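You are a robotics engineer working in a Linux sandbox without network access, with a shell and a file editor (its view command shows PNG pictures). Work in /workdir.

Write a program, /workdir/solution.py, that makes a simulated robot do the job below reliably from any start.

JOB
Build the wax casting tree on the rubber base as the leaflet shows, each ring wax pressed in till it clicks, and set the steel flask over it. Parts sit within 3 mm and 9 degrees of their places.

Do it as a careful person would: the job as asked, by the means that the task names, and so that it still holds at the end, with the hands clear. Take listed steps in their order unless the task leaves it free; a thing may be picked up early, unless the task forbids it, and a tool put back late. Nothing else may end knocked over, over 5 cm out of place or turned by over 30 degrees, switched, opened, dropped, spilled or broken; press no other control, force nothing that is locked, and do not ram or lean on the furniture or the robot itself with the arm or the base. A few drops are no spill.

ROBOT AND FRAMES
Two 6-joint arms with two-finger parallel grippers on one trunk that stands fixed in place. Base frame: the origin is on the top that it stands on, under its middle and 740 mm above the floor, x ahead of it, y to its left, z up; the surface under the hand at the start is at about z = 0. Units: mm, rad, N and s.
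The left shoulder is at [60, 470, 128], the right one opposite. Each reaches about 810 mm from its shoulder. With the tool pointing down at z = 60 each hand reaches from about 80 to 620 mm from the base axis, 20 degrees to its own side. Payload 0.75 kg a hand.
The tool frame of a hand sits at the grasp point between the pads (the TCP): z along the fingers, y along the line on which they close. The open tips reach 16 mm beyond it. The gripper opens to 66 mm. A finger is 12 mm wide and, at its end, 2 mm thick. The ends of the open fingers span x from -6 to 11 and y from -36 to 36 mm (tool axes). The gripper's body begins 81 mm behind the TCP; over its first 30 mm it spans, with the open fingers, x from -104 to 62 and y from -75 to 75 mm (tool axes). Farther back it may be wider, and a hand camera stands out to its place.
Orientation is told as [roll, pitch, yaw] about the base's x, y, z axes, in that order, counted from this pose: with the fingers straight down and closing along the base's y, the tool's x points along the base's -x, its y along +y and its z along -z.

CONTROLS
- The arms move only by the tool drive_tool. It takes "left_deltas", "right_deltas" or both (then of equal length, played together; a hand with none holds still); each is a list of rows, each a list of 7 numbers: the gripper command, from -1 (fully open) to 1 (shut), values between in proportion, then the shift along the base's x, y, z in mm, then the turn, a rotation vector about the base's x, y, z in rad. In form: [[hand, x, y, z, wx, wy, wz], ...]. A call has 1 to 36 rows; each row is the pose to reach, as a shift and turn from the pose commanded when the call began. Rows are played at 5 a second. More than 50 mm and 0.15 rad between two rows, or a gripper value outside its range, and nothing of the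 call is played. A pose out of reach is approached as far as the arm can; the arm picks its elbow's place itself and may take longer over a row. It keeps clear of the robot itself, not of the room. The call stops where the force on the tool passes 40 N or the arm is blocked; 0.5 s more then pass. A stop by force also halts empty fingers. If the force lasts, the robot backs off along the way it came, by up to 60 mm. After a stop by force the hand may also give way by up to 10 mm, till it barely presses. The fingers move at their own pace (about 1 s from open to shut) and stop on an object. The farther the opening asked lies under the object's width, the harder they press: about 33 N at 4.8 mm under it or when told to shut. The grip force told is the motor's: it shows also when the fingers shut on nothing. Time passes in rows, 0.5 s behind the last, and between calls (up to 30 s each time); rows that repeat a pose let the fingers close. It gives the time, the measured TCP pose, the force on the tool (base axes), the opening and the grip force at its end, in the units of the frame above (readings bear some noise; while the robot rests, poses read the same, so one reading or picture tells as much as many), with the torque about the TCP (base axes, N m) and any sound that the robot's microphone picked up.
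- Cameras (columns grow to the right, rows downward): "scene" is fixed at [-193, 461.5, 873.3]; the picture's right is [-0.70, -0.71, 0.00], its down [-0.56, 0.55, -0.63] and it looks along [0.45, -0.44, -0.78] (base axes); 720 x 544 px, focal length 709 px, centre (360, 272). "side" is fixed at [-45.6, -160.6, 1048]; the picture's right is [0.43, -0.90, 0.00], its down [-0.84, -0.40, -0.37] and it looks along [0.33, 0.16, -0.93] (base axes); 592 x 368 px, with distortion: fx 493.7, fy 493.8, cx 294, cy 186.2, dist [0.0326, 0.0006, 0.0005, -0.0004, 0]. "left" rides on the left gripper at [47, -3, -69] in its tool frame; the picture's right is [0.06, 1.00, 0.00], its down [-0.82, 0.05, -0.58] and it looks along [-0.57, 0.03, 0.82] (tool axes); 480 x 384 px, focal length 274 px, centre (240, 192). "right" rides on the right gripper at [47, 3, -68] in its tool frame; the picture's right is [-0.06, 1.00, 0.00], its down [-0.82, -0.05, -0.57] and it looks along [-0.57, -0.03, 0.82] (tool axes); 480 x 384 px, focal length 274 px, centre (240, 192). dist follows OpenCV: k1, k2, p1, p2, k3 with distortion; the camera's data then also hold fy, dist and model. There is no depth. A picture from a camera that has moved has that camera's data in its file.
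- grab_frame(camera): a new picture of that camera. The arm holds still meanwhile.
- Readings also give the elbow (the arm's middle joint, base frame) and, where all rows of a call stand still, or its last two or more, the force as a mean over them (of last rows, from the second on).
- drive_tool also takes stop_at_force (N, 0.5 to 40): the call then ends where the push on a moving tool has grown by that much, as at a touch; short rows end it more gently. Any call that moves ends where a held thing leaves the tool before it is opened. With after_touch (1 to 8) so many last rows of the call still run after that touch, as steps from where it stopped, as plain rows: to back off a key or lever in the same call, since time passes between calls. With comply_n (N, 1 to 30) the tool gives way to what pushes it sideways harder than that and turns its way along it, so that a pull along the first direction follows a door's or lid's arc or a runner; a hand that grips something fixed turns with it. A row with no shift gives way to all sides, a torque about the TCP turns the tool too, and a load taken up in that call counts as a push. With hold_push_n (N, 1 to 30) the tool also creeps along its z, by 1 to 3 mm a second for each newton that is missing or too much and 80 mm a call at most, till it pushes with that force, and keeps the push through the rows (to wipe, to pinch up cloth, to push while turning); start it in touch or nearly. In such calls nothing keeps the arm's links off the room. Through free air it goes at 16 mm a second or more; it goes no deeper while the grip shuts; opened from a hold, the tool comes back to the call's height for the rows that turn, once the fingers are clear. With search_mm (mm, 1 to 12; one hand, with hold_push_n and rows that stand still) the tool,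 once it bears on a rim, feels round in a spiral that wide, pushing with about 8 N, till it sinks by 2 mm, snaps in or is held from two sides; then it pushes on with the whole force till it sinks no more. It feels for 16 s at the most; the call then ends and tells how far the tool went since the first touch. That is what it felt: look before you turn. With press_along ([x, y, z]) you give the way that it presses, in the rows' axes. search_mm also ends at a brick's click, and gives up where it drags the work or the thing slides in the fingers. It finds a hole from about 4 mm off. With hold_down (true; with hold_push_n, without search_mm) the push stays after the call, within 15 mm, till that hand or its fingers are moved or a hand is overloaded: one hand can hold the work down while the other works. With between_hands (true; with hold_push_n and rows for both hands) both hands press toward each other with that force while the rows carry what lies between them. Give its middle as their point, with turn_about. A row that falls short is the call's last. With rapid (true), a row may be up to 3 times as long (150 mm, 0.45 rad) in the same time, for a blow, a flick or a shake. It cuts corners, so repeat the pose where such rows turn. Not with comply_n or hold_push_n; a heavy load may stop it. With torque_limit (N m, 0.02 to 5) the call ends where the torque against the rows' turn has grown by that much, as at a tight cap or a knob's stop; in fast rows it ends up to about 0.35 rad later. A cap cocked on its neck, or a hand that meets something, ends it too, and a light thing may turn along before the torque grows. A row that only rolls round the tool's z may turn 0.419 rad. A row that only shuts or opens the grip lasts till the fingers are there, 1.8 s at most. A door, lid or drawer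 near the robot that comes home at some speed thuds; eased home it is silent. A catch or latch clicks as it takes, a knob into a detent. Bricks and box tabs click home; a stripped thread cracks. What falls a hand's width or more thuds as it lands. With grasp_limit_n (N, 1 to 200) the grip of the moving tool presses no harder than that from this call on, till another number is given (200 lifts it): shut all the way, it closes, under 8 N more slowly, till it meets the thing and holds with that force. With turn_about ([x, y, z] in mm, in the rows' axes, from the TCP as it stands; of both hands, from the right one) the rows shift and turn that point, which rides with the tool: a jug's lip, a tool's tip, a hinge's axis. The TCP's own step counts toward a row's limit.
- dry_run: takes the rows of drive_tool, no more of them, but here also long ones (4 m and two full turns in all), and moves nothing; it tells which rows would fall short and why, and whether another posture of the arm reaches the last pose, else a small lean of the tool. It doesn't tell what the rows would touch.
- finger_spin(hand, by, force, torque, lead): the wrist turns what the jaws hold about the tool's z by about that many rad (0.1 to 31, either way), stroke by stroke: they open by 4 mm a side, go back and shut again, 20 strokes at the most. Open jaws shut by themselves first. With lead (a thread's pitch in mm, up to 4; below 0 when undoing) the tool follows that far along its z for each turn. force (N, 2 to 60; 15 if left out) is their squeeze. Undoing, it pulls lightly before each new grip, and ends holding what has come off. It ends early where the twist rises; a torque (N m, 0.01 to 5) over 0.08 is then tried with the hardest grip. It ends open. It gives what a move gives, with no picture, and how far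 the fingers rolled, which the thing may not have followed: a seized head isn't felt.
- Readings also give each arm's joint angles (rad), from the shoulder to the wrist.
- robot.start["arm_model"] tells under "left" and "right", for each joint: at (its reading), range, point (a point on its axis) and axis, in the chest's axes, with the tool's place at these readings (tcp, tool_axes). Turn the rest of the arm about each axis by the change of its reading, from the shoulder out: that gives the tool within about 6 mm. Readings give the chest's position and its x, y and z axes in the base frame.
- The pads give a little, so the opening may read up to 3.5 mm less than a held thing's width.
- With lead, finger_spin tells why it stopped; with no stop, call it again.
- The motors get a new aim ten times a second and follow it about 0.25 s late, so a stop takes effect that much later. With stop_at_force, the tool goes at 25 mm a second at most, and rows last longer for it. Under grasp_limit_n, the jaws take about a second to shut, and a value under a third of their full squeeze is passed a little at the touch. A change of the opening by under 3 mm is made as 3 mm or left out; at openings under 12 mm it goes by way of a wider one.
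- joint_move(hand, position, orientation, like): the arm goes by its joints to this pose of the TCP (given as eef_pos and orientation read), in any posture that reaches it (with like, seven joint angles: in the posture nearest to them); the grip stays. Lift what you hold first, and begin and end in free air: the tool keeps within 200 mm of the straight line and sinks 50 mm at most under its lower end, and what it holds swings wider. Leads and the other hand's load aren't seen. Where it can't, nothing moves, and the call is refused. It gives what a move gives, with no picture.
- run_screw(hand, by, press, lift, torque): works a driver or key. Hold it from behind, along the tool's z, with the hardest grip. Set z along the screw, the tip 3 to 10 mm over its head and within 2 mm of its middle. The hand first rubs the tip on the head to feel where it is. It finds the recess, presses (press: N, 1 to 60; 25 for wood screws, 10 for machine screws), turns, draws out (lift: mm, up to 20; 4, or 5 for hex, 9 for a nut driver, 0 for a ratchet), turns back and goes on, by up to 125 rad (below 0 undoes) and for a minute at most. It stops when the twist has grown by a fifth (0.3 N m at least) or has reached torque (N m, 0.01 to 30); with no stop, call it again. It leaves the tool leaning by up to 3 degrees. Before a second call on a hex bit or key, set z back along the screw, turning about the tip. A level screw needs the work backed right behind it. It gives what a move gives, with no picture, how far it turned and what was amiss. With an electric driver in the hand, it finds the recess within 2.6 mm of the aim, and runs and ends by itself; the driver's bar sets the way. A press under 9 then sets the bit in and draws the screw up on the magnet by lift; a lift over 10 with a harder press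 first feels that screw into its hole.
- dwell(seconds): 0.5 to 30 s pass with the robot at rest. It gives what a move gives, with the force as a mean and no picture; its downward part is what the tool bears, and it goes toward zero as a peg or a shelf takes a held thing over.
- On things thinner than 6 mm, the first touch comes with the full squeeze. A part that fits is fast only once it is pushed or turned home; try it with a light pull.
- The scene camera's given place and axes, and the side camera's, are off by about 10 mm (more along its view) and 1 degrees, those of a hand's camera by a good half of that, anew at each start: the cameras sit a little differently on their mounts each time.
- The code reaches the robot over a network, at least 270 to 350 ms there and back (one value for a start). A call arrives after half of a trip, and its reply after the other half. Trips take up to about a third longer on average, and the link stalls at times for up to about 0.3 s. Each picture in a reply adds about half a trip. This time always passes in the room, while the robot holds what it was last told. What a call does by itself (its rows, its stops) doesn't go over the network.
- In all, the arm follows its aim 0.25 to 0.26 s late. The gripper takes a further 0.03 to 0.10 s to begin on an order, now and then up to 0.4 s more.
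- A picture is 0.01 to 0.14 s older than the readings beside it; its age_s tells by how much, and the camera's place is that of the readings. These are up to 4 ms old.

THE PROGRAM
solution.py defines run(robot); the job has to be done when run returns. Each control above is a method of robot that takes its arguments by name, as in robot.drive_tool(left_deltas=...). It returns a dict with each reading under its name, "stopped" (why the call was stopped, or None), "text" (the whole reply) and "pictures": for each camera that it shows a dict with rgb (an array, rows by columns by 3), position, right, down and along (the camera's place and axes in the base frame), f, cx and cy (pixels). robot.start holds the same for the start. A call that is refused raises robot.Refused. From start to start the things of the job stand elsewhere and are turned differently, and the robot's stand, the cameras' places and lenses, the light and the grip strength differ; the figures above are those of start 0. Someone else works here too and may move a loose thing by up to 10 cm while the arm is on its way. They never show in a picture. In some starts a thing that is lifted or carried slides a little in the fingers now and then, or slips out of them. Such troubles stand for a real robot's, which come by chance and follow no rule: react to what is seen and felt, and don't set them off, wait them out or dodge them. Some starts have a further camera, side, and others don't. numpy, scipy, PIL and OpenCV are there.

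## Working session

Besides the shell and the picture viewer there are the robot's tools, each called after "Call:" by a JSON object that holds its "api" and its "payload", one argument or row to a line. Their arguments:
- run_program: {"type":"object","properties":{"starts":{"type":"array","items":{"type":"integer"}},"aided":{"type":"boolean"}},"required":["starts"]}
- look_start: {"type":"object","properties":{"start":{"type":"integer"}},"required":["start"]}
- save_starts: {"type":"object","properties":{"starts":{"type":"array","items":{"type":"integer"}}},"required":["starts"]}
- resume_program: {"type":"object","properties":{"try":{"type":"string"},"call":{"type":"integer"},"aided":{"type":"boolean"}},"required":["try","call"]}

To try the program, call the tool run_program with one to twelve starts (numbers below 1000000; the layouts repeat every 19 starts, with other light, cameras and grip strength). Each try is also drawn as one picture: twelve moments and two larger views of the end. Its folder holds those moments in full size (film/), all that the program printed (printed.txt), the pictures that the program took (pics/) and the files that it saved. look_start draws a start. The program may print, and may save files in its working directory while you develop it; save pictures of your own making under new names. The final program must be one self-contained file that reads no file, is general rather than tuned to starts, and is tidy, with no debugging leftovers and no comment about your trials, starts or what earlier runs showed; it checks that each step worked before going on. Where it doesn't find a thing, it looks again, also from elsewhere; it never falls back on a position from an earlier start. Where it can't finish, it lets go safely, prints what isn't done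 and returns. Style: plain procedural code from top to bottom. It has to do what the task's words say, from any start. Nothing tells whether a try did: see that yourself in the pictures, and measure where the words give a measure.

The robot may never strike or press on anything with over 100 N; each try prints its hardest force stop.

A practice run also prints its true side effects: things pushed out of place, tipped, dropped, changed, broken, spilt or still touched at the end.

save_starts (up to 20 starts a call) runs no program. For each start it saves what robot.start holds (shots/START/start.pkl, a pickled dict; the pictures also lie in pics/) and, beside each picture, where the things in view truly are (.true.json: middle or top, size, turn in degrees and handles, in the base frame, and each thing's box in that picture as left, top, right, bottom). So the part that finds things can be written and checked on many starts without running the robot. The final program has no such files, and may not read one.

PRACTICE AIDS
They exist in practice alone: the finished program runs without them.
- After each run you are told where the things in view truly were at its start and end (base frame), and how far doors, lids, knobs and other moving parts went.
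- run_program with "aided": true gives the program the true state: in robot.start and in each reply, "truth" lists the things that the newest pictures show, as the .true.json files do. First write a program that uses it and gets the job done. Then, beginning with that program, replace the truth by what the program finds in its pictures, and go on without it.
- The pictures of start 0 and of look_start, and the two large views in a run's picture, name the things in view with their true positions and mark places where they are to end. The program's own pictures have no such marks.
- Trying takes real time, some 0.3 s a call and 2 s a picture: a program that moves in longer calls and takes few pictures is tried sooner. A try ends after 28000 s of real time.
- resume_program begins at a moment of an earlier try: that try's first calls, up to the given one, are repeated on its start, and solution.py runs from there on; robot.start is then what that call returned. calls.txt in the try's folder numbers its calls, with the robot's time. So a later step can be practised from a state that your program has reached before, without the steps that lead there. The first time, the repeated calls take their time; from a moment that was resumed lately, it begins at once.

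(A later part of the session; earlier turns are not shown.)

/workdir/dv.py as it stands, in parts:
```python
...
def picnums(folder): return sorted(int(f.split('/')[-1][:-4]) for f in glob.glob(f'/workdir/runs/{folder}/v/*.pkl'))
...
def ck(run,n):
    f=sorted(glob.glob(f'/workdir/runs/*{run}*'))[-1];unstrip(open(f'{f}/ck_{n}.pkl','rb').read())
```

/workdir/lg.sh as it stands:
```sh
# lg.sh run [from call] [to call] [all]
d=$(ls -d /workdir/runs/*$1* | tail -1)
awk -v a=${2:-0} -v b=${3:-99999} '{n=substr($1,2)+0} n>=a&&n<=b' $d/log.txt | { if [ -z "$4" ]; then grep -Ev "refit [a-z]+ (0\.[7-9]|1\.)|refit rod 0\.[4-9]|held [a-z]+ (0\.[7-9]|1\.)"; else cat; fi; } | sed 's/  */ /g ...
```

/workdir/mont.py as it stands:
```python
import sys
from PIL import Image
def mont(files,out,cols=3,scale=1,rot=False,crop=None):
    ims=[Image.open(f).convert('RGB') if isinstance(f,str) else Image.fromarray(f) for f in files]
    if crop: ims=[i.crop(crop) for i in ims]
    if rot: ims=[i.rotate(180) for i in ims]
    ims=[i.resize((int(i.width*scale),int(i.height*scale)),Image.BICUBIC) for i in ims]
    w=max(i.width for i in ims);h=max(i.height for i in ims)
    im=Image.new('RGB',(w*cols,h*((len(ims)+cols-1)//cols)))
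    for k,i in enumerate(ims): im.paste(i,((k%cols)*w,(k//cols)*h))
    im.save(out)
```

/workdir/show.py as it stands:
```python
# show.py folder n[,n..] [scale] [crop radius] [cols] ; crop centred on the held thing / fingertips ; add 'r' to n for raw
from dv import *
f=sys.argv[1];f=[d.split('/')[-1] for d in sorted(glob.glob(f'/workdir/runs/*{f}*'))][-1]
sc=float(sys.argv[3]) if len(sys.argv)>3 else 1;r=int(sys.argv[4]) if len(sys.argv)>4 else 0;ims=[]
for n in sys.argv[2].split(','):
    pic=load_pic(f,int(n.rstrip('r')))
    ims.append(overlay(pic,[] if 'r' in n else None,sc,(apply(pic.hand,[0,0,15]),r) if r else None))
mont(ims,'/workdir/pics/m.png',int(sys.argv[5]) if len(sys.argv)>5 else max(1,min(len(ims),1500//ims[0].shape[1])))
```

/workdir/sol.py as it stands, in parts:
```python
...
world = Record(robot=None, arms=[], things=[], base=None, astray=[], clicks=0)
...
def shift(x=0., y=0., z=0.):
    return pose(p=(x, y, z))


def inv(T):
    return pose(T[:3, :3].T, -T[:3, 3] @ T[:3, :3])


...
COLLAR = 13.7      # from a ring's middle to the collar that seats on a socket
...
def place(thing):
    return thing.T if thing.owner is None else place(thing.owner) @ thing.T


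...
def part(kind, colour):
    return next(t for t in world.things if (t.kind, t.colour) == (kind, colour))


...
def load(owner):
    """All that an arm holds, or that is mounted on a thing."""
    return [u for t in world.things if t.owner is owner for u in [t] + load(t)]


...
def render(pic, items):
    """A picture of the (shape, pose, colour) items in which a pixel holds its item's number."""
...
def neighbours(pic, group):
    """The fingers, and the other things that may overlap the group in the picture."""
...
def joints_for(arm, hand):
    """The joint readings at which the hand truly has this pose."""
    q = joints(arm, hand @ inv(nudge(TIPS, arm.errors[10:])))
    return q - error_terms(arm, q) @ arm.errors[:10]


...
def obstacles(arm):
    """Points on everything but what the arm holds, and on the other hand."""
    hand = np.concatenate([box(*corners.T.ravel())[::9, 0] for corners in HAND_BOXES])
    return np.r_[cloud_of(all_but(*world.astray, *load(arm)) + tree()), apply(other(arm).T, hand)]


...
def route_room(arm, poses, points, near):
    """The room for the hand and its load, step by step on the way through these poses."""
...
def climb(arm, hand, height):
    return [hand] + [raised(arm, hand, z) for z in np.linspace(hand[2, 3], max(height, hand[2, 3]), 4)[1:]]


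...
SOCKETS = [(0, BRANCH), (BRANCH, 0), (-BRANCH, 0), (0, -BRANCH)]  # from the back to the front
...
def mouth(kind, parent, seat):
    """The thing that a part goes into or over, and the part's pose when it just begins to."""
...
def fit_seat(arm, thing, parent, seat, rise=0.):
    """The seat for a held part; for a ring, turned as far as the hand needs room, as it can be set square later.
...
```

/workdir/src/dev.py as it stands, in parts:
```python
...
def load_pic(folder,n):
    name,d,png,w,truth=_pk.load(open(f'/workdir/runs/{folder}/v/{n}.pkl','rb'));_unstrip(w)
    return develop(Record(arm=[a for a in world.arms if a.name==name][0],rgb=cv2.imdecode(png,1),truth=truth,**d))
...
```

Call:
{"api": "run_program", "payload": {
  "starts": [21,24,27,31,33,35,36,37]
}}

```text
start 21: the program ran to its end; ended at 1712 s after 904 calls; force stops 0; side effects: none; picture: runs/039_start21/film.png
truly, at the start (base frame, mm): rubber sprue base middle [139.0, 230.0, 11.0], turned -101.0 degrees; red sprue rod middle [360.0, 120.0, 42.0], turned -90.0 degrees; orange wax runner middle [340.0, 267.0, 6.0], turned 170.0 degrees; red wax spacer middle [250.0, -32.0, 17.0], turned 50.0 degrees; yellow wax runner middle [206.0, 422.0, 6.0], turned -91.0 degrees; steel casting flask middle [336.0, -221.0, 60.0], turned 132.0 degrees; blue ring wax middle [270.0, 310.0, 25.0], turned 0.0 degrees; blue ring wax middle [270.0, 270.0, 25.0], turned 0.0 degrees; blue ring wax middle [270.0, 230.0, 25.0], turned 0.0 degrees; blue ring wax middle [270.0, 190.0, 25.0], turned 0.0 degrees; green ring wax middle [387.0, -6.0, 4.0], turned 82.0 degrees; green ring wax middle [97.0, -303.0, 4.0], turned -49.0 degrees; green ring wax middle [471.0, -28.0, 4.0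], turned -91.0 degrees; green ring wax middle [310.0, -57.0, 4.0], turned 121.0 degrees; purple ring wax middle [426.0, -95.0, 5.0], turned 55.0 degrees
truly, at the end (base frame, mm): rubber sprue base middle [140.0, 227.0, 11.0], turned -101.0 degrees; red sprue rod middle [140.0, 227.0, 44.0], turned -103.0 degrees; orange wax runner middle [140.0, 227.0, 28.0], turned 168.0 degrees; red wax spacer middle [140.0, 227.0, 51.0], turned 158.0 degrees; yellow wax runner middle [140.0, 227.0, 74.0], turned -13.0 degrees; steel casting flask middle [140.0, 227.0, 66.0], turned -1.0 degrees; blue ring wax middle [134.0, 200.0, 43.0], turned -102.0 degrees; blue ring wax middle [146.0, 254.0, 43.0], turned -100.0 degrees; blue ring wax middle [167.0, 221.0, 43.0], turned -101.0 degrees; blue ring wax middle [113.0, 233.0, 43.0], turned 83.0 degrees; green ring wax middle [134.0, 200.0, 89.0], turned -100.0 degrees; green ring wax middle [167.0, 221.0, 89.0], turned -100.0 degrees; green ring wax middle [113.0, 233.0, 89.0], turned 78.0 degrees; green ring wax middle [146.0, 254.0, 89.0], turned -101.0 degrees; purple ring wax middle [140.0, 227.0, 93.0], turned 80.0 degrees
Setback: the blue ring does not show where it was.
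Setback: the blue ring does not show where it was.
Setback: the green ring does not show in the fingers.
Setback: the green ring does not show where it was.
Setback: the purple ring cannot be mounted the way that it is held.
The tree stands in its flask.

start 24: the program ran to its end; ended at 1264 s after 714 calls; force stops 0; side effects: none; picture: runs/039_start24/film.png
truly, at the start (base frame, mm): rubber sprue base middle [332.0, 8.0, 11.0], turned -40.0 degrees; red sprue rod middle [360.0, 120.0, 42.0], turned -90.0 degrees; orange wax runner middle [386.0, 211.0, 6.0], turned -75.0 degrees; red wax spacer middle [148.0, 9.0, 17.0], turned 3.0 degrees; yellow wax runner middle [430.0, 431.0, 6.0], turned -60.0 degrees; steel casting flask middle [341.0, -218.0, 60.0], turned 92.0 degrees; blue ring wax middle [270.0, 310.0, 25.0], turned 0.0 degrees; blue ring wax middle [270.0, 270.0, 25.0], turned 0.0 degrees; blue ring wax middle [270.0, 230.0, 25.0], turned 0.0 degrees; blue ring wax middle [270.0, 190.0, 25.0], turned 0.0 degrees; green ring wax middle [350.0, -387.0, 4.0], turned 22.0 degrees; green ring wax middle [458.0, -106.0, 4.0], turned 68.0 degrees; green ring wax middle [467.0, -221.0, 4.0], turned 59.0 degrees; green ring wax middle [527.0, -267.0, 4.0], turned 118.0 degrees; purple ring wax middle [301.0, -428.0, 5.0], turned 177.0 degrees; casting leaflet middle [604.0, 32.0, 133.0], turned -92.0 degrees
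truly, at the end (base frame, mm): rubber sprue base middle [332.0, 7.0, 11.0], turned -40.0 degrees; red sprue rod middle [332.0, 7.0, 44.0], turned -41.0 degrees; orange wax runner middle [332.0, 7.0, 28.0], turned 49.0 degrees; red wax spacer middle [332.0, 7.0, 51.0], turned 48.0 degrees; yellow wax runner middle [332.0, 7.0, 74.0], turned 139.0 degrees; steel casting flask middle [332.0, 7.0, 66.0], turned 75.0 degrees; blue ring wax middle [353.0, -11.0, 43.0], turned 48.0 degrees; blue ring wax middle [350.0, 28.0, 43.0], turned 51.0 degrees; blue ring wax middle [314.0, -14.0, 43.0], turned 47.0 degrees; blue ring wax middle [311.0, 25.0, 43.0], turned 48.0 degrees; green ring wax middle [311.0, 25.0, 89.0], turned -130.0 degrees; green ring wax middle [352.0, -11.0, 89.0], turned -131.0 degrees; green ring wax middle [350.0, 27.0, 89.0], turned -133.0 degrees; green ring wax middle [313.0, -14.0, 89.0], turned 46.0 degrees; purple ring wax middle [332.0, 7.0, 93.0], turned -131.0 degrees
Setback: the orange runner does not show where it was.
Setback: the right arm did not get there: stopped in row 9 (right hand): the held thing left the tool; the commanded pose is now the measured one.
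The tree stands in its flask.

start 27: the program ran to its end; ended at 1431 s after 725 calls; force stops 0; side effects: none; picture: runs/039_start27/film.png
truly, at the start (base frame, mm): rubber sprue base middle [144.0, -42.0, 11.0], turned 70.0 degrees; red sprue rod middle [260.0, 120.0, 42.0], turned -90.0 degrees; orange wax runner middle [118.0, 102.0, 6.0], turned 103.0 degrees; red wax spacer middle [237.0, -233.0, 17.0], turned 73.0 degrees; yellow wax runner middle [458.0, 329.0, 6.0], turned 65.0 degrees; steel casting flask middle [284.0, -135.0, 60.0], turned -71.0 degrees; blue ring wax middle [170.0, 310.0, 25.0], turned 0.0 degrees; blue ring wax middle [170.0, 270.0, 25.0], turned 0.0 degrees; blue ring wax middle [170.0, 230.0, 25.0], turned 0.0 degrees; blue ring wax middle [170.0, 190.0, 25.0], turned 0.0 degrees; green ring wax middle [43.0, -216.0, 4.0], turned -161.0 degrees; green ring wax middle [264.0, -6.0, 4.0], turned 29.0 degrees; green ring wax middle [228.0, 73.0, 4.0], turned 108.0 degrees; green ring wax middle [244.0, -341.0, 4.0], turned 14.0 degrees; purple ring wax middle [278.0, 160.0, 5.0], turned 102.0 degrees; casting leaflet middle [481.0, -91.0, 133.0], turned -90.0 degrees
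truly, at the end (base frame, mm): rubber sprue base middle [144.0, -43.0, 11.0], turned 70.0 degrees; red sprue rod middle [144.0, -43.0, 44.0], turned -112.0 degrees; orange wax runner middle [144.0, -43.0, 28.0], turned 68.0 degrees; red wax spacer middle [144.0, -43.0, 51.0], turned 88.0 degrees; yellow wax runner middle [144.0, -43.0, 74.0], turned 65.0 degrees; steel casting flask middle [144.0, -42.0, 66.0], turned -36.0 degrees; blue ring wax middle [154.0, -17.0, 43.0], turned 158.0 degrees; blue ring wax middle [169.0, -53.0, 43.0], turned -22.0 degrees; blue ring wax middle [133.0, -68.0, 43.0], turned 157.0 degrees; blue ring wax middle [118.0, -32.0, 43.0], turned -24.0 degrees; green ring wax middle [132.0, -68.0, 89.0], turned -23.0 degrees; green ring wax middle [169.0, -54.0, 89.0], turned -23.0 degrees; green ring wax middle [119.0, -31.0, 89.0], turned -24.0 degrees; green ring wax middle [155.0, -18.0, 89.0], turned -21.0 degrees; purple ring wax middle [144.0, -43.0, 93.0], turned -23.0 degrees; casting leaflet middle [481.0, -91.0, 133.0], turned -90.0 degrees
Setback: the fingers did not close on the blue ring.
Setback: the fingers did not close on the blue ring.
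The tree stands in its flask.

start 31: the program ran to its end; ended at 586 s after 264 calls; force stops 0; side effects: none; picture: runs/039_start31/film.png
truly, at the start (base frame, mm): rubber sprue base middle [316.0, -34.0, 11.0], turned 159.0 degrees; red sprue rod middle [360.0, 120.0, 42.0], turned -90.0 degrees; orange wax runner middle [202.0, 185.0, 6.0], turned -84.0 degrees; red wax spacer middle [209.0, -114.0, 17.0], turned -157.0 degrees; yellow wax runner middle [444.0, 362.0, 6.0], turned 11.0 degrees; steel casting flask middle [382.0, -317.0, 60.0], turned -3.0 degrees; blue ring wax middle [270.0, 310.0, 25.0], turned 0.0 degrees; blue ring wax middle [270.0, 270.0, 25.0], turned 0.0 degrees; blue ring wax middle [270.0, 230.0, 25.0], turned 0.0 degrees; blue ring wax middle [270.0, 190.0, 25.0], turned 0.0 degrees; green ring wax middle [373.0, -140.0, 4.0], turned -7.0 degrees; green ring wax middle [325.0, 70.0, 4.0], turned 57.0 degrees; green ring wax middle [308.0, -412.0, 4.0], turned -65.0 degrees; green ring wax middle [165.0, -238.0, 4.0], turned 99.0 degrees; purple ring wax middle [237.0, -419.0, 5.0], turned -44.0 degrees; casting leaflet middle [537.0, 38.0, 133.0], turned -89.0 degrees
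truly, at the end (base frame, mm): rubber sprue base middle [316.0, -33.0, 11.0], turned 159.0 degrees; red sprue rod middle [316.0, -34.0, 44.0], turned 69.0 degrees; orange wax runner middle [316.0, -34.0, 28.0], turned 160.0 degrees; red wax spacer middle [209.0, -114.0, 17.0], turned -157.0 degrees; yellow wax runner middle [444.0, 362.0, 6.0], turned 11.0 degrees; steel casting flask middle [382.0, -317.0, 60.0], turned -3.0 degrees; blue ring wax middle [340.0, 284.0, 4.0], turned -37.0 degrees; blue ring wax middle [342.0, -43.0, 44.0], turned -112.0 degrees; blue ring wax middle [263.0, 422.0, 4.0], turned 50.0 degrees; blue ring wax middle [344.0, 399.0, 8.0], turned 180.0 degrees; green ring wax middle [373.0, -140.0, 4.0], turned -7.0 degrees; green ring wax middle [325.0, 70.0, 4.0], turned 57.0 degrees; green ring wax middle [308.0, -412.0, 4.0], turned -65.0 degrees; green ring wax middle [165.0, -238.0, 4.0], turned 99.0 degrees; purple ring wax middle [237.0, -419.0, 5.0], turned -44.0 degrees
Setback: the orange runner does not show where it was.
Setback: there is no clear way for the arm.
Setback: the orange runner does not show where it was.
Setback: there is no clear way for the arm.
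Setback: the orange runner does not show where it was.
Setback: there is no clear way for the arm.
Setback: the orange runner does not show where it was.
Setback: there is no clear way for the arm.
Not done; still to be seated: 1 steel flask, 1 red spacer, 1 yellow runner, 4 blue ring, 4 green ring, 1 purple ring.

start 33: the program ran to its end; ended at 347 s after 196 calls; force stops 0; side effects: none; picture: runs/039_start33/film.png
truly, at the start (base frame, mm): rubber sprue base middle [339.0, -172.0, 11.0], turned -32.0 degrees; red sprue rod middle [360.0, 120.0, 42.0], turned -90.0 degrees; orange wax runner middle [416.0, 253.0, 6.0], turned 62.0 degrees; red wax spacer middle [199.0, -89.0, 17.0], turned -25.0 degrees; yellow wax runner middle [305.0, 451.0, 6.0], turned 140.0 degrees; steel casting flask middle [408.0, -383.0, 60.0], turned -165.0 degrees; blue ring wax middle [270.0, 310.0, 25.0], turned 0.0 degrees; blue ring wax middle [270.0, 270.0, 25.0], turned 0.0 degrees; blue ring wax middle [270.0, 230.0, 25.0], turned 0.0 degrees; blue ring wax middle [270.0, 190.0, 25.0], turned 0.0 degrees; green ring wax middle [183.0, -367.0, 4.0], turned -101.0 degrees; green ring wax middle [91.0, -21.0, 4.0], turned -172.0 degrees; green ring wax middle [274.0, -27.0, 4.0], turned 114.0 degrees; green ring wax middle [168.0, -261.0, 4.0], turned 111.0 degrees; purple ring wax middle [438.0, 70.0, 5.0], turned 133.0 degrees; casting leaflet middle [601.0, 22.0, 133.0], turned -94.0 degrees
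truly, at the end (base frame, mm): rubber sprue base middle [339.0, -172.0, 11.0], turned -32.0 degrees; red sprue rod middle [452.0, -261.0, 4.0], turned 150.0 degrees; orange wax runner middle [416.0, 253.0, 6.0], turned 62.0 degrees; red wax spacer middle [199.0, -89.0, 17.0], turned -25.0 degrees; yellow wax runner middle [305.0, 451.0, 6.0], turned 140.0 degrees; steel casting flask middle [408.0, -383.0, 60.0], turned -165.0 degrees; blue ring wax middle [270.0, 310.0, 25.0], turned 0.0 degrees; blue ring wax middle [270.0, 270.0, 25.0], turned 0.0 degrees; blue ring wax middle [270.0, 230.0, 25.0], turned 0.0 degrees; blue ring wax middle [270.0, 190.0, 25.0], turned 0.0 degrees; green ring wax middle [183.0, -367.0, 4.0], turned -101.0 degrees; green ring wax middle [91.0, -21.0, 4.0], turned -172.0 degrees; green ring wax middle [274.0, -27.0, 4.0], turned 114.0 degrees; green ring wax middle [168.0, -261.0, 4.0], turned 111.0 degrees; purple ring wax middle [438.0, 70.0, 5.0], turned 133.0 degrees
Setback: the red rod does not go in.
Setback: neither arm can bring the red rod to its place.
Setback: neither arm can bring the red rod to its place.
Setback: neither arm can bring the red rod to its place.
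Setback: neither arm can bring the red rod to its place.
Setback: neither arm can bring the red rod to its place.
Setback: neither arm can bring the red rod to its place.
Setback: neither arm can bring the red rod to its place.
Not done; still to be seated: 1 steel flask, 1 red rod, 1 red spacer, 1 orange runner, 1 yellow runner, 4 blue ring, 4 green ring, 1 purple ring.

start 35: the program ran to its end; ended at 1664 s after 861 calls; force stops 0; side effects: none; picture: runs/039_start35/film.png
truly, at the start (base frame, mm): rubber sprue base middle [385.0, -159.0, 11.0], turned -10.0 degrees; red sprue rod middle [360.0, 120.0, 42.0], turned -90.0 degrees; orange wax runner middle [104.0, 284.0, 6.0], turned 112.0 degrees; red wax spacer middle [152.0, 0.0, 17.0], turned -1.0 degrees; yellow wax runner middle [420.0, 301.0, 6.0], turned -158.0 degrees; steel casting flask middle [387.0, -401.0, 60.0], turned -75.0 degrees; blue ring wax middle [270.0, 310.0, 25.0], turned 0.0 degrees; blue ring wax middle [270.0, 270.0, 25.0], turned 0.0 degrees; blue ring wax middle [270.0, 230.0, 25.0], turned 0.0 degrees; blue ring wax middle [270.0, 190.0, 25.0], turned 0.0 degrees; green ring wax middle [416.0, 50.0, 4.0], turned -59.0 degrees; green ring wax middle [295.0, -59.0, 4.0], turned 45.0 degrees; green ring wax middle [182.0, -359.0, 4.0], turned -126.0 degrees; green ring wax middle [363.0, -301.0, 4.0], turned 111.0 degrees; purple ring wax middle [236.0, 107.0, 5.0], turned 130.0 degrees; casting leaflet middle [590.0, -50.0, 133.0], turned -89.0 degrees
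truly, at the end (base frame, mm): rubber sprue base middle [386.0, -158.0, 11.0], turned -10.0 degrees; red sprue rod middle [386.0, -157.0, 44.0], turned 170.0 degrees; orange wax runner middle [386.0, -157.0, 28.0], turned -100.0 degrees; red wax spacer middle [386.0, -157.0, 51.0], turned 165.0 degrees; yellow wax runner middle [386.0, -157.0, 74.0], turned -100.0 degrees; steel casting flask middle [386.0, -158.0, 66.0], turned -28.0 degrees; blue ring wax middle [391.0, -130.0, 43.0], turned 77.0 degrees; blue ring wax middle [359.0, -152.0, 43.0], turned 78.0 degrees; blue ring wax middle [381.0, -184.0, 43.0], turned -99.0 degrees; blue ring wax middle [413.0, -162.0, 43.0], turned -101.0 degrees; green ring wax middle [413.0, -162.0, 89.0], turned 78.0 degrees; green ring wax middle [381.0, -184.0, 89.0], turned 81.0 degrees; green ring wax middle [359.0, -152.0, 89.0], turned 76.0 degrees; green ring wax middle [391.0, -130.0, 89.0], turned 77.0 degrees; purple ring wax middle [386.0, -157.0, 93.0], turned -99.0 degrees
Setback: the red rod does not go in.
Setback: the orange runner does not show where it was.
The tree stands in its flask.

start 36: the program ran to its end; ended at 3116 s after 1665 calls; force stops 0; side effects: none; picture: runs/039_start36/film.png
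truly, at the start (base frame, mm): rubber sprue base middle [66.0, -143.0, 11.0], turned -153.0 degrees; red sprue rod middle [360.0, 120.0, 42.0], turned -90.0 degrees; orange wax runner middle [156.0, 329.0, 6.0], turned -10.0 degrees; red wax spacer middle [363.0, 19.0, 17.0], turned 176.0 degrees; yellow wax runner middle [300.0, 426.0, 6.0], turned 112.0 degrees; steel casting flask middle [389.0, -256.0, 60.0], turned 39.0 degrees; blue ring wax middle [270.0, 310.0, 25.0], turned 0.0 degrees; blue ring wax middle [270.0, 270.0, 25.0], turned 0.0 degrees; blue ring wax middle [270.0, 230.0, 25.0], turned 0.0 degrees; blue ring wax middle [270.0, 190.0, 25.0], turned 0.0 degrees; green ring wax middle [300.0, 7.0, 4.0], turned 155.0 degrees; green ring wax middle [300.0, 91.0, 4.0], turned 134.0 degrees; green ring wax middle [208.0, -242.0, 4.0], turned -90.0 degrees; green ring wax middle [431.0, -104.0, 4.0], turned 148.0 degrees; purple ring wax middle [341.0, -358.0, 5.0], turned -89.0 degrees; casting leaflet middle [614.0, -46.0, 133.0], turned -90.0 degrees
truly, at the end (base frame, mm): rubber sprue base middle [65.0, -141.0, 11.0], turned -153.0 degrees; red sprue rod middle [65.0, -141.0, 44.0], turned -153.0 degrees; orange wax runner middle [65.0, -141.0, 28.0], turned 117.0 degrees; red wax spacer middle [65.0, -141.0, 51.0], turned -2.0 degrees; yellow wax runner middle [65.0, -141.0, 74.0], turned -63.0 degrees; steel casting flask middle [253.0, -550.0, 44.0], turned 87.0 degrees; blue ring wax middle [52.0, -117.0, 43.0], turned 114.0 degrees; blue ring wax middle [40.0, -154.0, 43.0], turned 118.0 degrees; blue ring wax middle [77.0, -166.0, 43.0], turned -64.0 degrees; blue ring wax middle [89.0, -129.0, 43.0], turned -62.0 degrees; green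 ring wax middle [77.0, -165.0, 89.0], turned 117.0 degrees; green ring wax middle [40.0, -153.0, 89.0], turned 117.0 degrees; green ring wax middle [90.0, -128.0, 89.0], turned 118.0 degrees; green ring wax middle [53.0, -116.0, 89.0], turned 118.0 degrees; purple ring wax middle [65.0, -141.0, 93.0], turned 118.0 degrees
Setback: the red rod does not go in.
Setback: the blue ring does not show where it was.
Setback: the blue ring does not show where it was.
Setback: the yellow runner cannot be mounted the way that it is held.
Setback: the green ring does not show where it was.
Setback: the right arm did not get there: stopped in row 5 (right hand): the held thing left the tool; the commanded pose is now the measured one.
Setback: the steel flask is nowhere to be seen.
Setback: the steel flask is nowhere to be seen.
Setback: the steel flask is nowhere to be seen.
Setback: the steel flask is nowhere to be seen.
Setback: the steel flask is nowhere to be seen.
Setback: the steel flask is nowhere to be seen.
Setback: the steel flask is nowhere to be seen.
Not done; still to be seated: 1 steel flask.

start 37: the program ran to its end; ended at 1488 s after 785 calls; force stops 0; side effects: none; picture: runs/039_start37/film.png
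truly, at the start (base frame, mm): rubber sprue base middle [21.0, -134.0, 11.0], turned -29.0 degrees; red sprue rod middle [310.0, 120.0, 42.0], turned -90.0 degrees; orange wax runner middle [160.0, -54.0, 6.0], turned 166.0 degrees; red wax spacer middle [382.0, 15.0, 17.0], turned -76.0 degrees; yellow wax runner middle [136.0, 149.0, 6.0], turned -147.0 degrees; steel casting flask middle [349.0, -103.0, 60.0], turned -60.0 degrees; blue ring wax middle [220.0, 310.0, 25.0], turned 0.0 degrees; blue ring wax middle [220.0, 270.0, 25.0], turned 0.0 degrees; blue ring wax middle [220.0, 230.0, 25.0], turned 0.0 degrees; blue ring wax middle [220.0, 190.0, 25.0], turned 0.0 degrees; green ring wax middle [313.0, 28.0, 4.0], turned 56.0 degrees; green ring wax middle [130.0, -201.0, 4.0], turned -21.0 degrees; green ring wax middle [339.0, -279.0, 4.0], turned 157.0 degrees; green ring wax middle [301.0, -378.0, 4.0], turned -123.0 degrees; purple ring wax middle [187.0, -369.0, 5.0], turned -53.0 degrees; casting leaflet middle [536.0, 1.0, 133.0], turned -89.0 degrees
truly, at the end (base frame, mm): rubber sprue base middle [22.0, -130.0, 11.0], turned -29.0 degrees; orange wax runner middle [22.0, -129.0, 28.0], turned -118.0 degrees; red wax spacer middle [22.0, -129.0, 51.0], turned 86.0 degrees; yellow wax runner middle [22.0, -129.0, 74.0], turned 153.0 degrees; steel casting flask middle [21.0, -130.0, 66.0], turned -29.0 degrees; blue ring wax middle [34.0, -105.0, 43.0], turned 61.0 degrees; blue ring wax middle [-3.0, -117.0, 43.0], turned 64.0 degrees; green ring wax middle [34.0, -105.0, 89.0], turned -117.0 degrees; green ring wax middle [46.0, -142.0, 89.0], turned -117.0 degrees; green ring wax middle [9.0, -154.0, 89.0], turned -118.0 degrees; green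 ring wax middle [-3.0, -117.0, 89.0], turned -118.0 degrees; purple ring wax middle [22.0, -130.0, 93.0], turned -119.0 degrees
Setback: the green ring does not show where it was.
Setback: the purple ring cannot be mounted the way that it is held.
The tree stands in its flask.
```

```bash
cd /workdir; ./lg.sh 039_start31 100 270 | head -70
```

```text
#101 CHECKPOINT mounted real 268s sim 202s
#101 PLAN blue left 10 None [344.8 -42.18 46.94] 21.3 [-0. -0.25 -0.97] [0. 0. 1.]
#110 gripped blue 21.1 5.5 [0.41 -0.12 -0.26 -0. -0.04 -0.31]
#113 CHECKPOINT picked real 286s sim 224s
#123 PECK blue 6.5 [-0.06 -0.04 -6.73 1.11 0.61 0.23] [0.8 -2.1 4.4]
#126 CHECKPOINT mounted real 310s sim 248s
#126 PLAN blue left 12 None [309.75 -58.26 46.56] 7.4 [0.25 -0. -0.97] [0. 0. 1.]
#136 gripped blue 6.2 9.2 [0.17 -0.12 -0.62 0.05 -0.07 -0.08]
#139 slid? 0.65 0.65 0.1
#139 held blue 0.65 268 [0.04 -0.01 -0.18 -0.35 0.46 -0.28]
#139 CHECKPOINT picked real 331s sim 274s
#139 SEAT 0 8 0.04
#141 refit runner 0.49 44 [-0.33 -0.34 -0.02 0.53 1.07 -0.42] [0.09 0.32 -0.02 -0.43]
#141 SETBACK the orange runner does not show where it was 
#141 CHECKPOINT setback real 337s sim 279s
#145 SETBACK there is no clear way for the arm 
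#145 CHECKPOINT setback real 353s sim 292s
#166 make_out blue [334.38 391.61 8.03] 0.90 [0.9 0.9 0.9 0.9 0.9 0.89 0.88 0.81] [333.1 389.63 8.54] [-0.92 0. 0.39]
#166 FOUND blue None [333.1 389.63 8.54]
#166 PLAN blue left 12 None [308.97 -59. 46.84] 7.4 [0.25 -0. -0.97] [0. 0. 1.]
#175 gripped blue 6.2 18.1 [0.92 -0.84 -1.08 -0.02 0.05 -0.23]
#178 CHECKPOINT picked real 421s sim 372s
#178 SEAT 0 8 0.04
#180 refit runner 0.47 29 [-0.44 0.4 -0.11 0.43 -0.38 -1.55] [-0. 0.23 -0.13 -1.55]
#180 SETBACK the orange runner does not show where it was 
#180 CHECKPOINT setback real 428s sim 378s
#184 SETBACK there is no clear way for the arm 
#184 CHECKPOINT setback real 446s sim 390s
#194 FOUND blue lying [260.4 426.17 4. ]
#194 PLAN blue left 11 None [308.63 -58.94 46.69] 7.4 [0.25 -0. -0.97] [0. 0. 1.]
#203 gripped blue 5.4 6.6 [0.05 -0.81 -0.92 0.13 0.07 -0.34]
#206 CHECKPOINT picked real 487s sim 437s
#206 SEAT 0 9 0.04
#208 refit runner 0.68 64 [-0.51 -0.31 -0.04 0.17 0.28 1.34] [0.05 0.08 0.76 1.34]
#210 refit runner 0.39 75 [0.34 0.34 -0.12 0.13 -0.65 -0.27] [-0.07 0.2 0.11 -0.27]
#210 SETBACK the orange runner does not show where it was 
#210 CHECKPOINT setback real 497s sim 445s
#214 SEAT 0 9 0.04
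#214 SETBACK there is no clear way for the arm 
#214 CHECKPOINT setback real 515s sim 459s
#216 slid? 0.67 0.62 0.9
#216 held blue 0.67 267 [-0.96 0.16 -0.28 -0.23 2.68 -0.74]
#224 FOUND blue lying [344.5 288.82 4. ]
#224 PLAN blue left 13 None [308.63 -59.22 47.08] 7.4 [0.48 0. -0.88] [0. 0. 1.]
#235 gripped blue 6.2 17.9 [0.06 0.03 1.22 0.07 0.29 0.63]
#238 CHECKPOINT picked real 562s sim 511s
#238 SEAT 0 11 0.04
#240 refit runner 0.00 0 [0. 0. 0. 0. 0. 0.] [0.24 0.33 0.97 -0. ]
#240 SETBACK the orange runner does not show where it was 
#240 CHECKPOINT setback real 570s sim 518s
#244 SEAT 0 11 0.04
#244 SETBACK there is no clear way for the arm 
#244 CHECKPOINT setback real 586s sim 530s
#263 make_out blue [347.83 399.26 8. ] 0.90 [0.91 0.9 0.9 0.9 0.9 0.9 0.77 0.74] [349.92 399.57 8.53] [0.92 0. 0.38]
#263 FOUND blue None [349.92 399.57 8.53]
```

View /workdir/runs/039_start31/film.png

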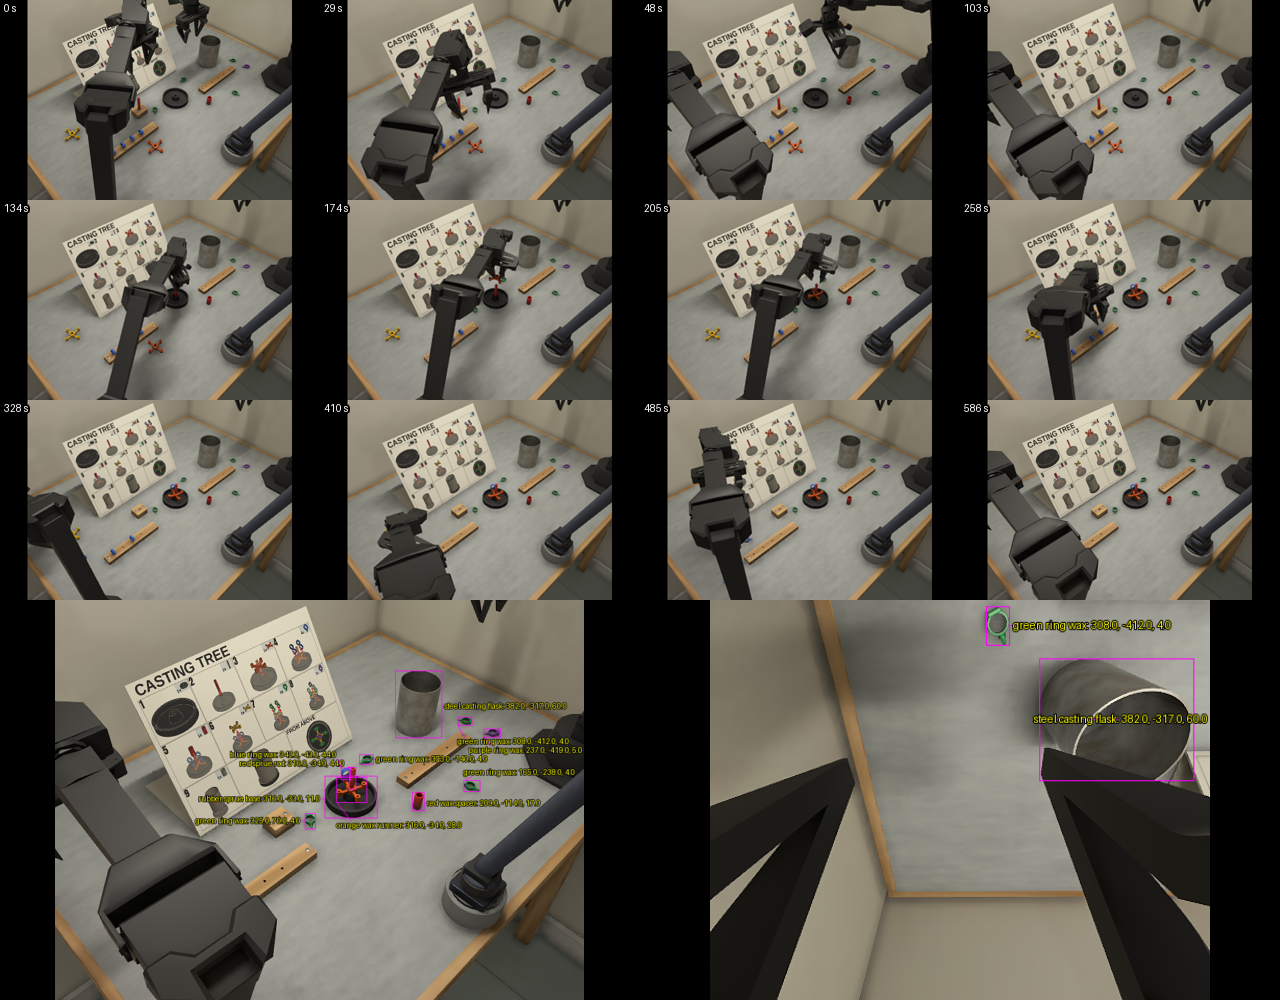

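```bash
cd /workdir && python3 show.py 039_start31 141,141r,210,240 2.2 110 4; cat > t15.py <<'E'
from dv import *
for f,n in (('039_start31',143),('039_start31',210),('039_start21',100),('039_start24',120),('039_start27',100),('039_start35',300),('039_start36',400),('039_start37',110)):
    n=min(picnums(f),key=lambda m:abs(m-n));pic=load_pic(f,n)
    image = (pic.rgb / pic.arm.cast).astype(np.float32)
    hue, sat, value = cv2.split(cv2.cvtColor(cv2.GaussianBlur(image, (0, 0), .7), cv2.COLOR_RGB2HSV));hue=(hue+30)%360-30
    out=[]
    for t in (part('runner','orange'),part('rod','red')):
        d=cv2.erode((render(pic,[(t.shape,place(t),t.colour)]+neighbours(pic,[t]))==1).astype(np.uint8),np.ones((3,3)))>0
        if d.sum(): out.append(f'{t.colour} {d.sum()} h{np.percentile(hue[d],[5,50,95])} s{np.median(sat[d]):.2f} v{np.median(value[d]):.0f}')
    print(f,n,pic.arm.cast,*out)
E
./py t15.py
```

```text
039_start31 141 [1.04 1.02 0.94] orange 57 h[ 1.79  3.27 19.2 ] s0.69 v70 red 810 h[ 1.02  3.88 22.82] s0.75 v66
039_start31 210 [1.04 1.02 0.94] orange 107 h[ 0.57 14.95 18.28] s0.68 v69 red 2739 h[-3.59  4.02 80.08] s0.76 v40
039_start21 101 [1.02 1.02 0.96] orange 559 h[18.31 20.18 20.91] s0.90 v109
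039_start24 120 [0.97 1.03 1.  ] orange 1663 h[13.77 17.78 20.82] s0.79 v149 red 247 h[-11.88   1.59  11.27] s0.72 v121
039_start27 102 [0.99 1.03 0.98] orange 2494 h[11.73 16.81 19.88] s0.78 v95 red 930 h[ 0.56  3.94 10.71] s0.79 v86
039_start35 299 [1.03 1.01 0.96] orange 2710 h[ 6.33 14.94 20.59] s0.66 v143 red 2633 h[-0.72  3.31 26.98] s0.61 v108
039_start36 399 [1.   1.03 0.97]
039_start37 108 [1.02 1.01 0.97]
```

View /workdir/pics/m.png

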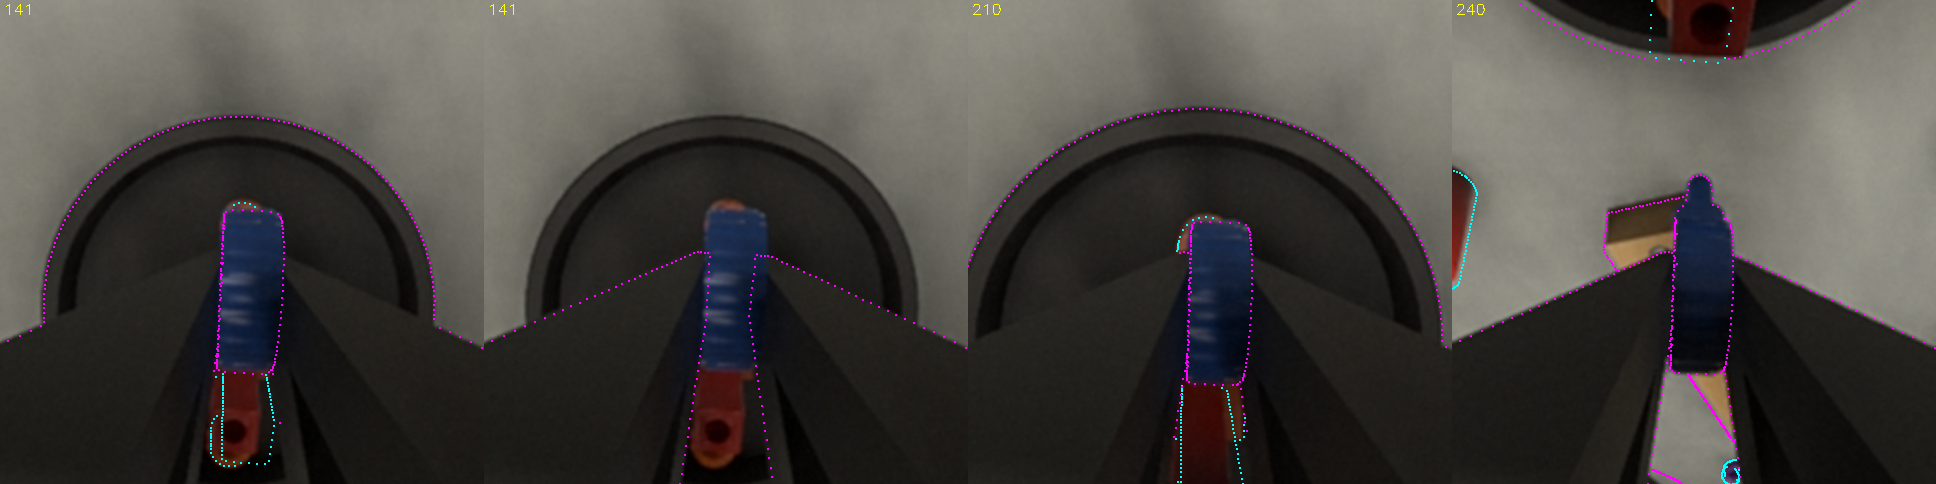

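```bash
cd /workdir && cat > t16.py <<'E'
from dv import *
import dv
ck('039_start31',145);arm=world.arms[0];t=load(arm)[0];r=part('runner','orange');seat=shift(*SOCKETS[1],12+COLLAR)
seat=fit_seat(arm,t,r,seat,33);goal=shift(z=30)@mouth('blue',r,seat)[1]@inv(t.T)
print(arm.T,goal,joints_for(arm,arm.T),joints_for(arm,goal),sep='\n')
points=obstacles(arm);near=cKDTree(points)
for h in (85,115,145,205):
    up,down=climb(arm,arm.T,h),climb(arm,goal,h)
    print(h,[np.array(route_room(arm,leg,points,near)).round() for leg in (up,[up[-1],down[-1]],down)])
E
./py t16.py; for k in 33 35 36; do echo == $k; ./lg.sh 039_start$k 40 260 all | grep -E "hole|PECK rod|SETBACK|PLAN rod|gripped rod" | head -24|cut -c1-100; done
```

```text
[[ -1.     0.05   0.01 339.32]
 [  0.05   1.    -0.   455.52]
 [ -0.01   0.    -1.   242.59]
 [  0.     0.     0.     1.  ]]
[[ -0.36  -0.93  -0.09 309.93]
 [ -0.89   0.37  -0.25 -59.11]
 [  0.27  -0.01  -0.96  80.3 ]
 [  0.     0.     0.     1.  ]]
[-0.06 -0.26  1.75  0.    1.64  0.08]
[-1.05  0.73  0.92 -0.21  1.32 -2.13]
85 [array([25, 25, 25, 25]), array([25., 25., 25., 25., 25., 25., 25., 25., 25., 25., 25., 25., 25., 25., 25., 25., 25., 25., 25., 25., 25., 25., 25., 22.,  6., -1.]), array([-41., -40., -38., -39.])]
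115 [array([25, 25, 25, 25]), array([25., 25., 25., 25., 25., 25., 25., 25., 25., 25., 25., 25., 25., 25., 25., 25., 25., 25., 25., 25., 25., 25., 25., 25., 15., -1.]), array([-41., -41.])]
145 [array([25, 25, 25, 25]), array([25., 25., 25., 25., 25., 25., 25., 25., 25., 25., 25., 25., 25., 25., 25., 25., 25., 25., 25., 25., 25., 25., 25., 25., 13., -2.]), array([-41., -41.])]
205 [array([25, 25, 25, 25]), array([25., 25., 25., 25., 25., 25., 25., 25., 25., 25., 25., 25., 25., 25., 25., 25., 25., 25., 25., 25., 25., 25., 25., 25., 25., 25., 18., 12., -0.]), array([-41., -41., -41.])]
== 33
#46 PLAN rod right 10 None [348.29 -171.02 6. ] 8.0 [-0. -0.48 -0.88] [0. 0. 1.]
#60 gripped rod 6.8 32.9 [1.02 -0.74 0.05 -0.09 -0.04 0.02]
#65 hole 0.00 [-2.09 0.35 0. -0. 0. -55. ] 35.62417019539605
#67 hole 0.00 [-1.91 -0.92 -0. 0.02 -0.01 -55. ] 70.62417106614612
#74 PECK rod 6.5 [-0.15 1.41 -1.78 -0.11 -0.4 0.12] [-2.8 -2.3 14.1]
#80 PECK rod 6.5 [0.14 0.46 -2.44 0.12 -0.37 -0.15] [-1.7 0.6 11.8]
#88 PECK rod 6.5 [0.27 0.5 -2.48 -0.4 0.04 0.04] [-5.1 -2.3 14. ]
#94 PECK rod 6.5 [0.28 0.79 -2.23 0.02 -0.73 0.44] [-1.8 2.8 12.8]
#100 PECK rod 6.5 [0.34 0.53 -2.37 0.26 -0.72 0.18] [-1.5 -0.9 8.7]
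#106 PECK rod 6.5 [0.7 0.85 -1.91 -0.17 -0.32 -0.16] [-4.2 -3.2 14.5]
#114 PECK rod 6.5 [0.22 0.45 -2.37 0.24 -0.41 0.29] [-2.8 -1.2 12.2]
#122 PECK rod 6.5 [0.11 1.06 -2.08 -0.34 0.07 0.02] [-4.6 -1.8 13.8]
#130 PECK rod 6.5 [1.77 0.94 -1.49 -0.57 -0.19 0.11] [-3.1 1.8 14.7]
#136 PECK rod 6.5 [0.38 0.95 -2. -0.15 -0.29 -0.12] [-3.2 -1.6 10.2]
#142 PECK rod 6.5 [0.27 2.09 -1.15 -0.09 -0.43 0.45] [-2.5 -0.2 14.3]
#148 PECK rod 6.5 [-1.04 2.17 -1.45 -0.04 0.73 0.12] [-2.1 0.1 10.9]
#156 PECK rod 6.5 [1.02 0.29 -2.33 0.52 -0.39 -0.19] [-4. -4.1 11.3]
#164 PECK rod 6.5 [0.91 0.23 -2.38 0.19 -0.23 0.48] [-2. -0.7 11.4]
#172 PECK rod 6.5 [1.15 0.26 -2.34 0.2 -0.14 -0.17] [-2.9 1.5 12.9]
#173 SETBACK the red rod does not go in 
#193 SETBACK neither arm can bring the red rod to its place 
#194 SETBACK neither arm can bring the red rod to its place 
#195 SETBACK neither arm can bring the red rod to its place 
#195 SETBACK neither arm can bring the red rod to its place 
== 35
#46 PLAN rod right 10 None [384.95 -156.21 6. ] 8.0 [-0. -0.48 -0.88] [0. 0. 1.]
#61 gripped rod 6.9 32.6 [-0.12 -0.27 -0.5 0.06 0.21 0.02]
#66 hole 0.00 [-2.09 0.38 -0. 0. 0. -55. ] 34.56687491678276
#69 hole 0.00 [-1.93 -0.88 -0. 0.01 0. -55. ] 69.56687418585523
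#74 PECK rod 6.5 [0.86 -0.1 -1.89 0.03 -0.27 -0.06] [5.1 2.3 12.9]
#82 PECK rod 6.5 [0.82 -0.17 -1.8 0.32 -0.09 -0.16] [-0.6 -2.1 7.6]
#88 PECK rod 6.5 [1.23 0.31 -1.47 0.48 0.22 -0.12] [3.5 0.4 12.2]
#95 PECK rod 6.5 [0.6 0.32 -1.44 0.31 -0.06 -0.18] [2.6 2. 11.3]
#103 PECK rod 6.5 [0.75 1.2 -2.36 1.02 0.42 0.81] [3.4 0.8 13.6]
#111 PECK rod 6.5 [1.45 1.2 -0.93 0.77 0.25 -0.44] [5.9 2.3 13.1]
#117 PECK rod 6.5 [0.68 0.08 -2.12 0.18 0.12 -0.09] [4.2 0.7 11.7]
#124 PECK rod 6.5 [0.76 0.05 -2.18 0.33 -0.04 -0.21] [1.3 0.6 9.7]
#132 PECK rod 6.5 [0.79 -0. -2.25 0.16 0.27 -0.1 ] [3.1 1.9 11.8]
#139 PECK rod 6.5 [1.25 0.26 -1.85 0.68 0.39 -0.34] [5. 2.3 14.1]
#146 PECK rod 6.5 [-0.26 1.53 -0.73 0.48 0.1 -0.2 ] [3.7 1.7 11.8]
#154 PECK rod 6.5 [0.4 1.08 -2.34 0.56 0.05 -0.25] [0.7 -0.8 11.9]
#162 PECK rod 6.5 [0.56 0.05 -2.35 0.27 -0.08 -0.32] [7.9 4.3 12.7]
#168 PECK rod 6.5 [0.47 0.03 -2.39 0.37 0.04 -0.02] [1.3 1. 8.4]
#174 PECK rod 6.5 [0.68 -0.19 -2.16 0.34 0.01 -0.26] [4.1 1.7 11.1]
#175 SETBACK the red rod does not go in 
#183 PLAN rod right 14 None [383.34 -155.73 5.81] 8.0 [-0. -0.71 -0.71] [0. 0. 1.]
#193 gripped rod 6.9 33.0 [0.96 0.18 -0.12 -0.06 0.23 -0.01]
#197 hole 0.30 [-0.88 0.3 -0. -0. 0. 11.61] 81.17532952344928
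#199 hole 0.24 [0.01 0.15 -0. -0. -0. -0.04] 81.13335934705337
== 36
#46 PLAN rod right 10 None [64.88 -142.86 6. ] 8.0 [-0. -0.48 -0.88] [0. 0. 1.]
#61 gripped rod 7.0 20.8 [-0.12 -0.26 1.23 -0.11 -0.26 -0.25]
#65 hole 0.00 [-1.71 -0.94 0. -0.01 -0. -13.48] 77.39811802915126
#67 hole 0.11 [-1.3 -0.82 0. -0. -0. -1.89] 75.5102535952923
#74 PECK rod 6.5 [0.66 0.51 -1.8 -1.24 -1.31 -0.41] [1.7 0. 10.8]
#81 PECK rod 6.5 [-0.59 0.33 -1.84 -0.68 0.85 0.01] [3.7 -3.4 17.4]
#89 PECK rod 6.5 [0.1 1.05 -1.64 0.05 0.35 -0.53] [3.4 -1.4 16.9]
#97 PECK rod 6.5 [-0.5 0.49 -1.8 -0.41 0.42 -0.24] [3.2 -2.9 17.2]
#103 PECK rod 6.5 [-0.11 0.4 -1.95 -0.46 -0.09 -0.37] [2.5 -2.9 18.2]
#109 PECK rod 6.5 [0.74 1.04 -1.79 -0.78 -0.4 0.11] [3.4 -1.9 18.4]
#115 PECK rod 6.5 [0.81 0.27 -2.16 0.16 -0.07 0.3 ] [3.9 -2.7 16.9]
#121 PECK rod 6.5 [-0.14 0.22 -2.18 -0.68 0.82 0.02] [2.5 -1.8 18.8]
#129 PECK rod 6.5 [0.85 0.56 -1.51 0.04 0.05 -0.61] [0.7 -3.3 17. ]
#137 PECK rod 6.5 [0.44 0.62 -1.99 -0.26 0.71 -0.48] [1.9 -2.7 16.2]
#143 PECK rod 6.5 [0.02 0.76 -2.87 -1.16 0.09 -0.37] [1.4 -2.6 12.4]
#145 PECK rod 8.5 [-0.04 0.81 -2.89 -0.64 0.46 -0.46] [3.8 -5. 22. ]
#152 PECK rod 6.5 [-1.09 0.63 -2.58 0.14 0.28 -0.46] [3.6 -1.4 15.9]
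#154 PECK rod 8.5 [-0.83 0.39 -2.99 -0.2 0.44 0.08] [3.6 -4.6 18.8]
#161 PECK rod 6.5 [-0.57 0.25 -3.18 0.3 0.46 -0.55] [3.6 0. 14.8]
#163 PECK rod 8.5 [-0.22 0.37 -3.33 -0.07 0.18 -0.77] [3.3 -2. 20.3]
#171 PECK rod 6.5 [0.28 -0.87 -2.99 -0.39 -0.91 -1.18] [1.4 0.4 10.4]
#173 PECK rod 8.5 [0.39 -0.9 -3.53 -0.82 -0.81 -0.91] [0.1 -1.9 13.1]
#180 PECK rod 6.5 [1.01 -0.52 -2.72 -0.76 -1.21 0.21] [1.1 0.2 9.3]
#182 PECK rod 8.5 [0.06 0.04 -3.01 -0.66 -1.02 -0.85] [0.4 -4.2 18.1]
```

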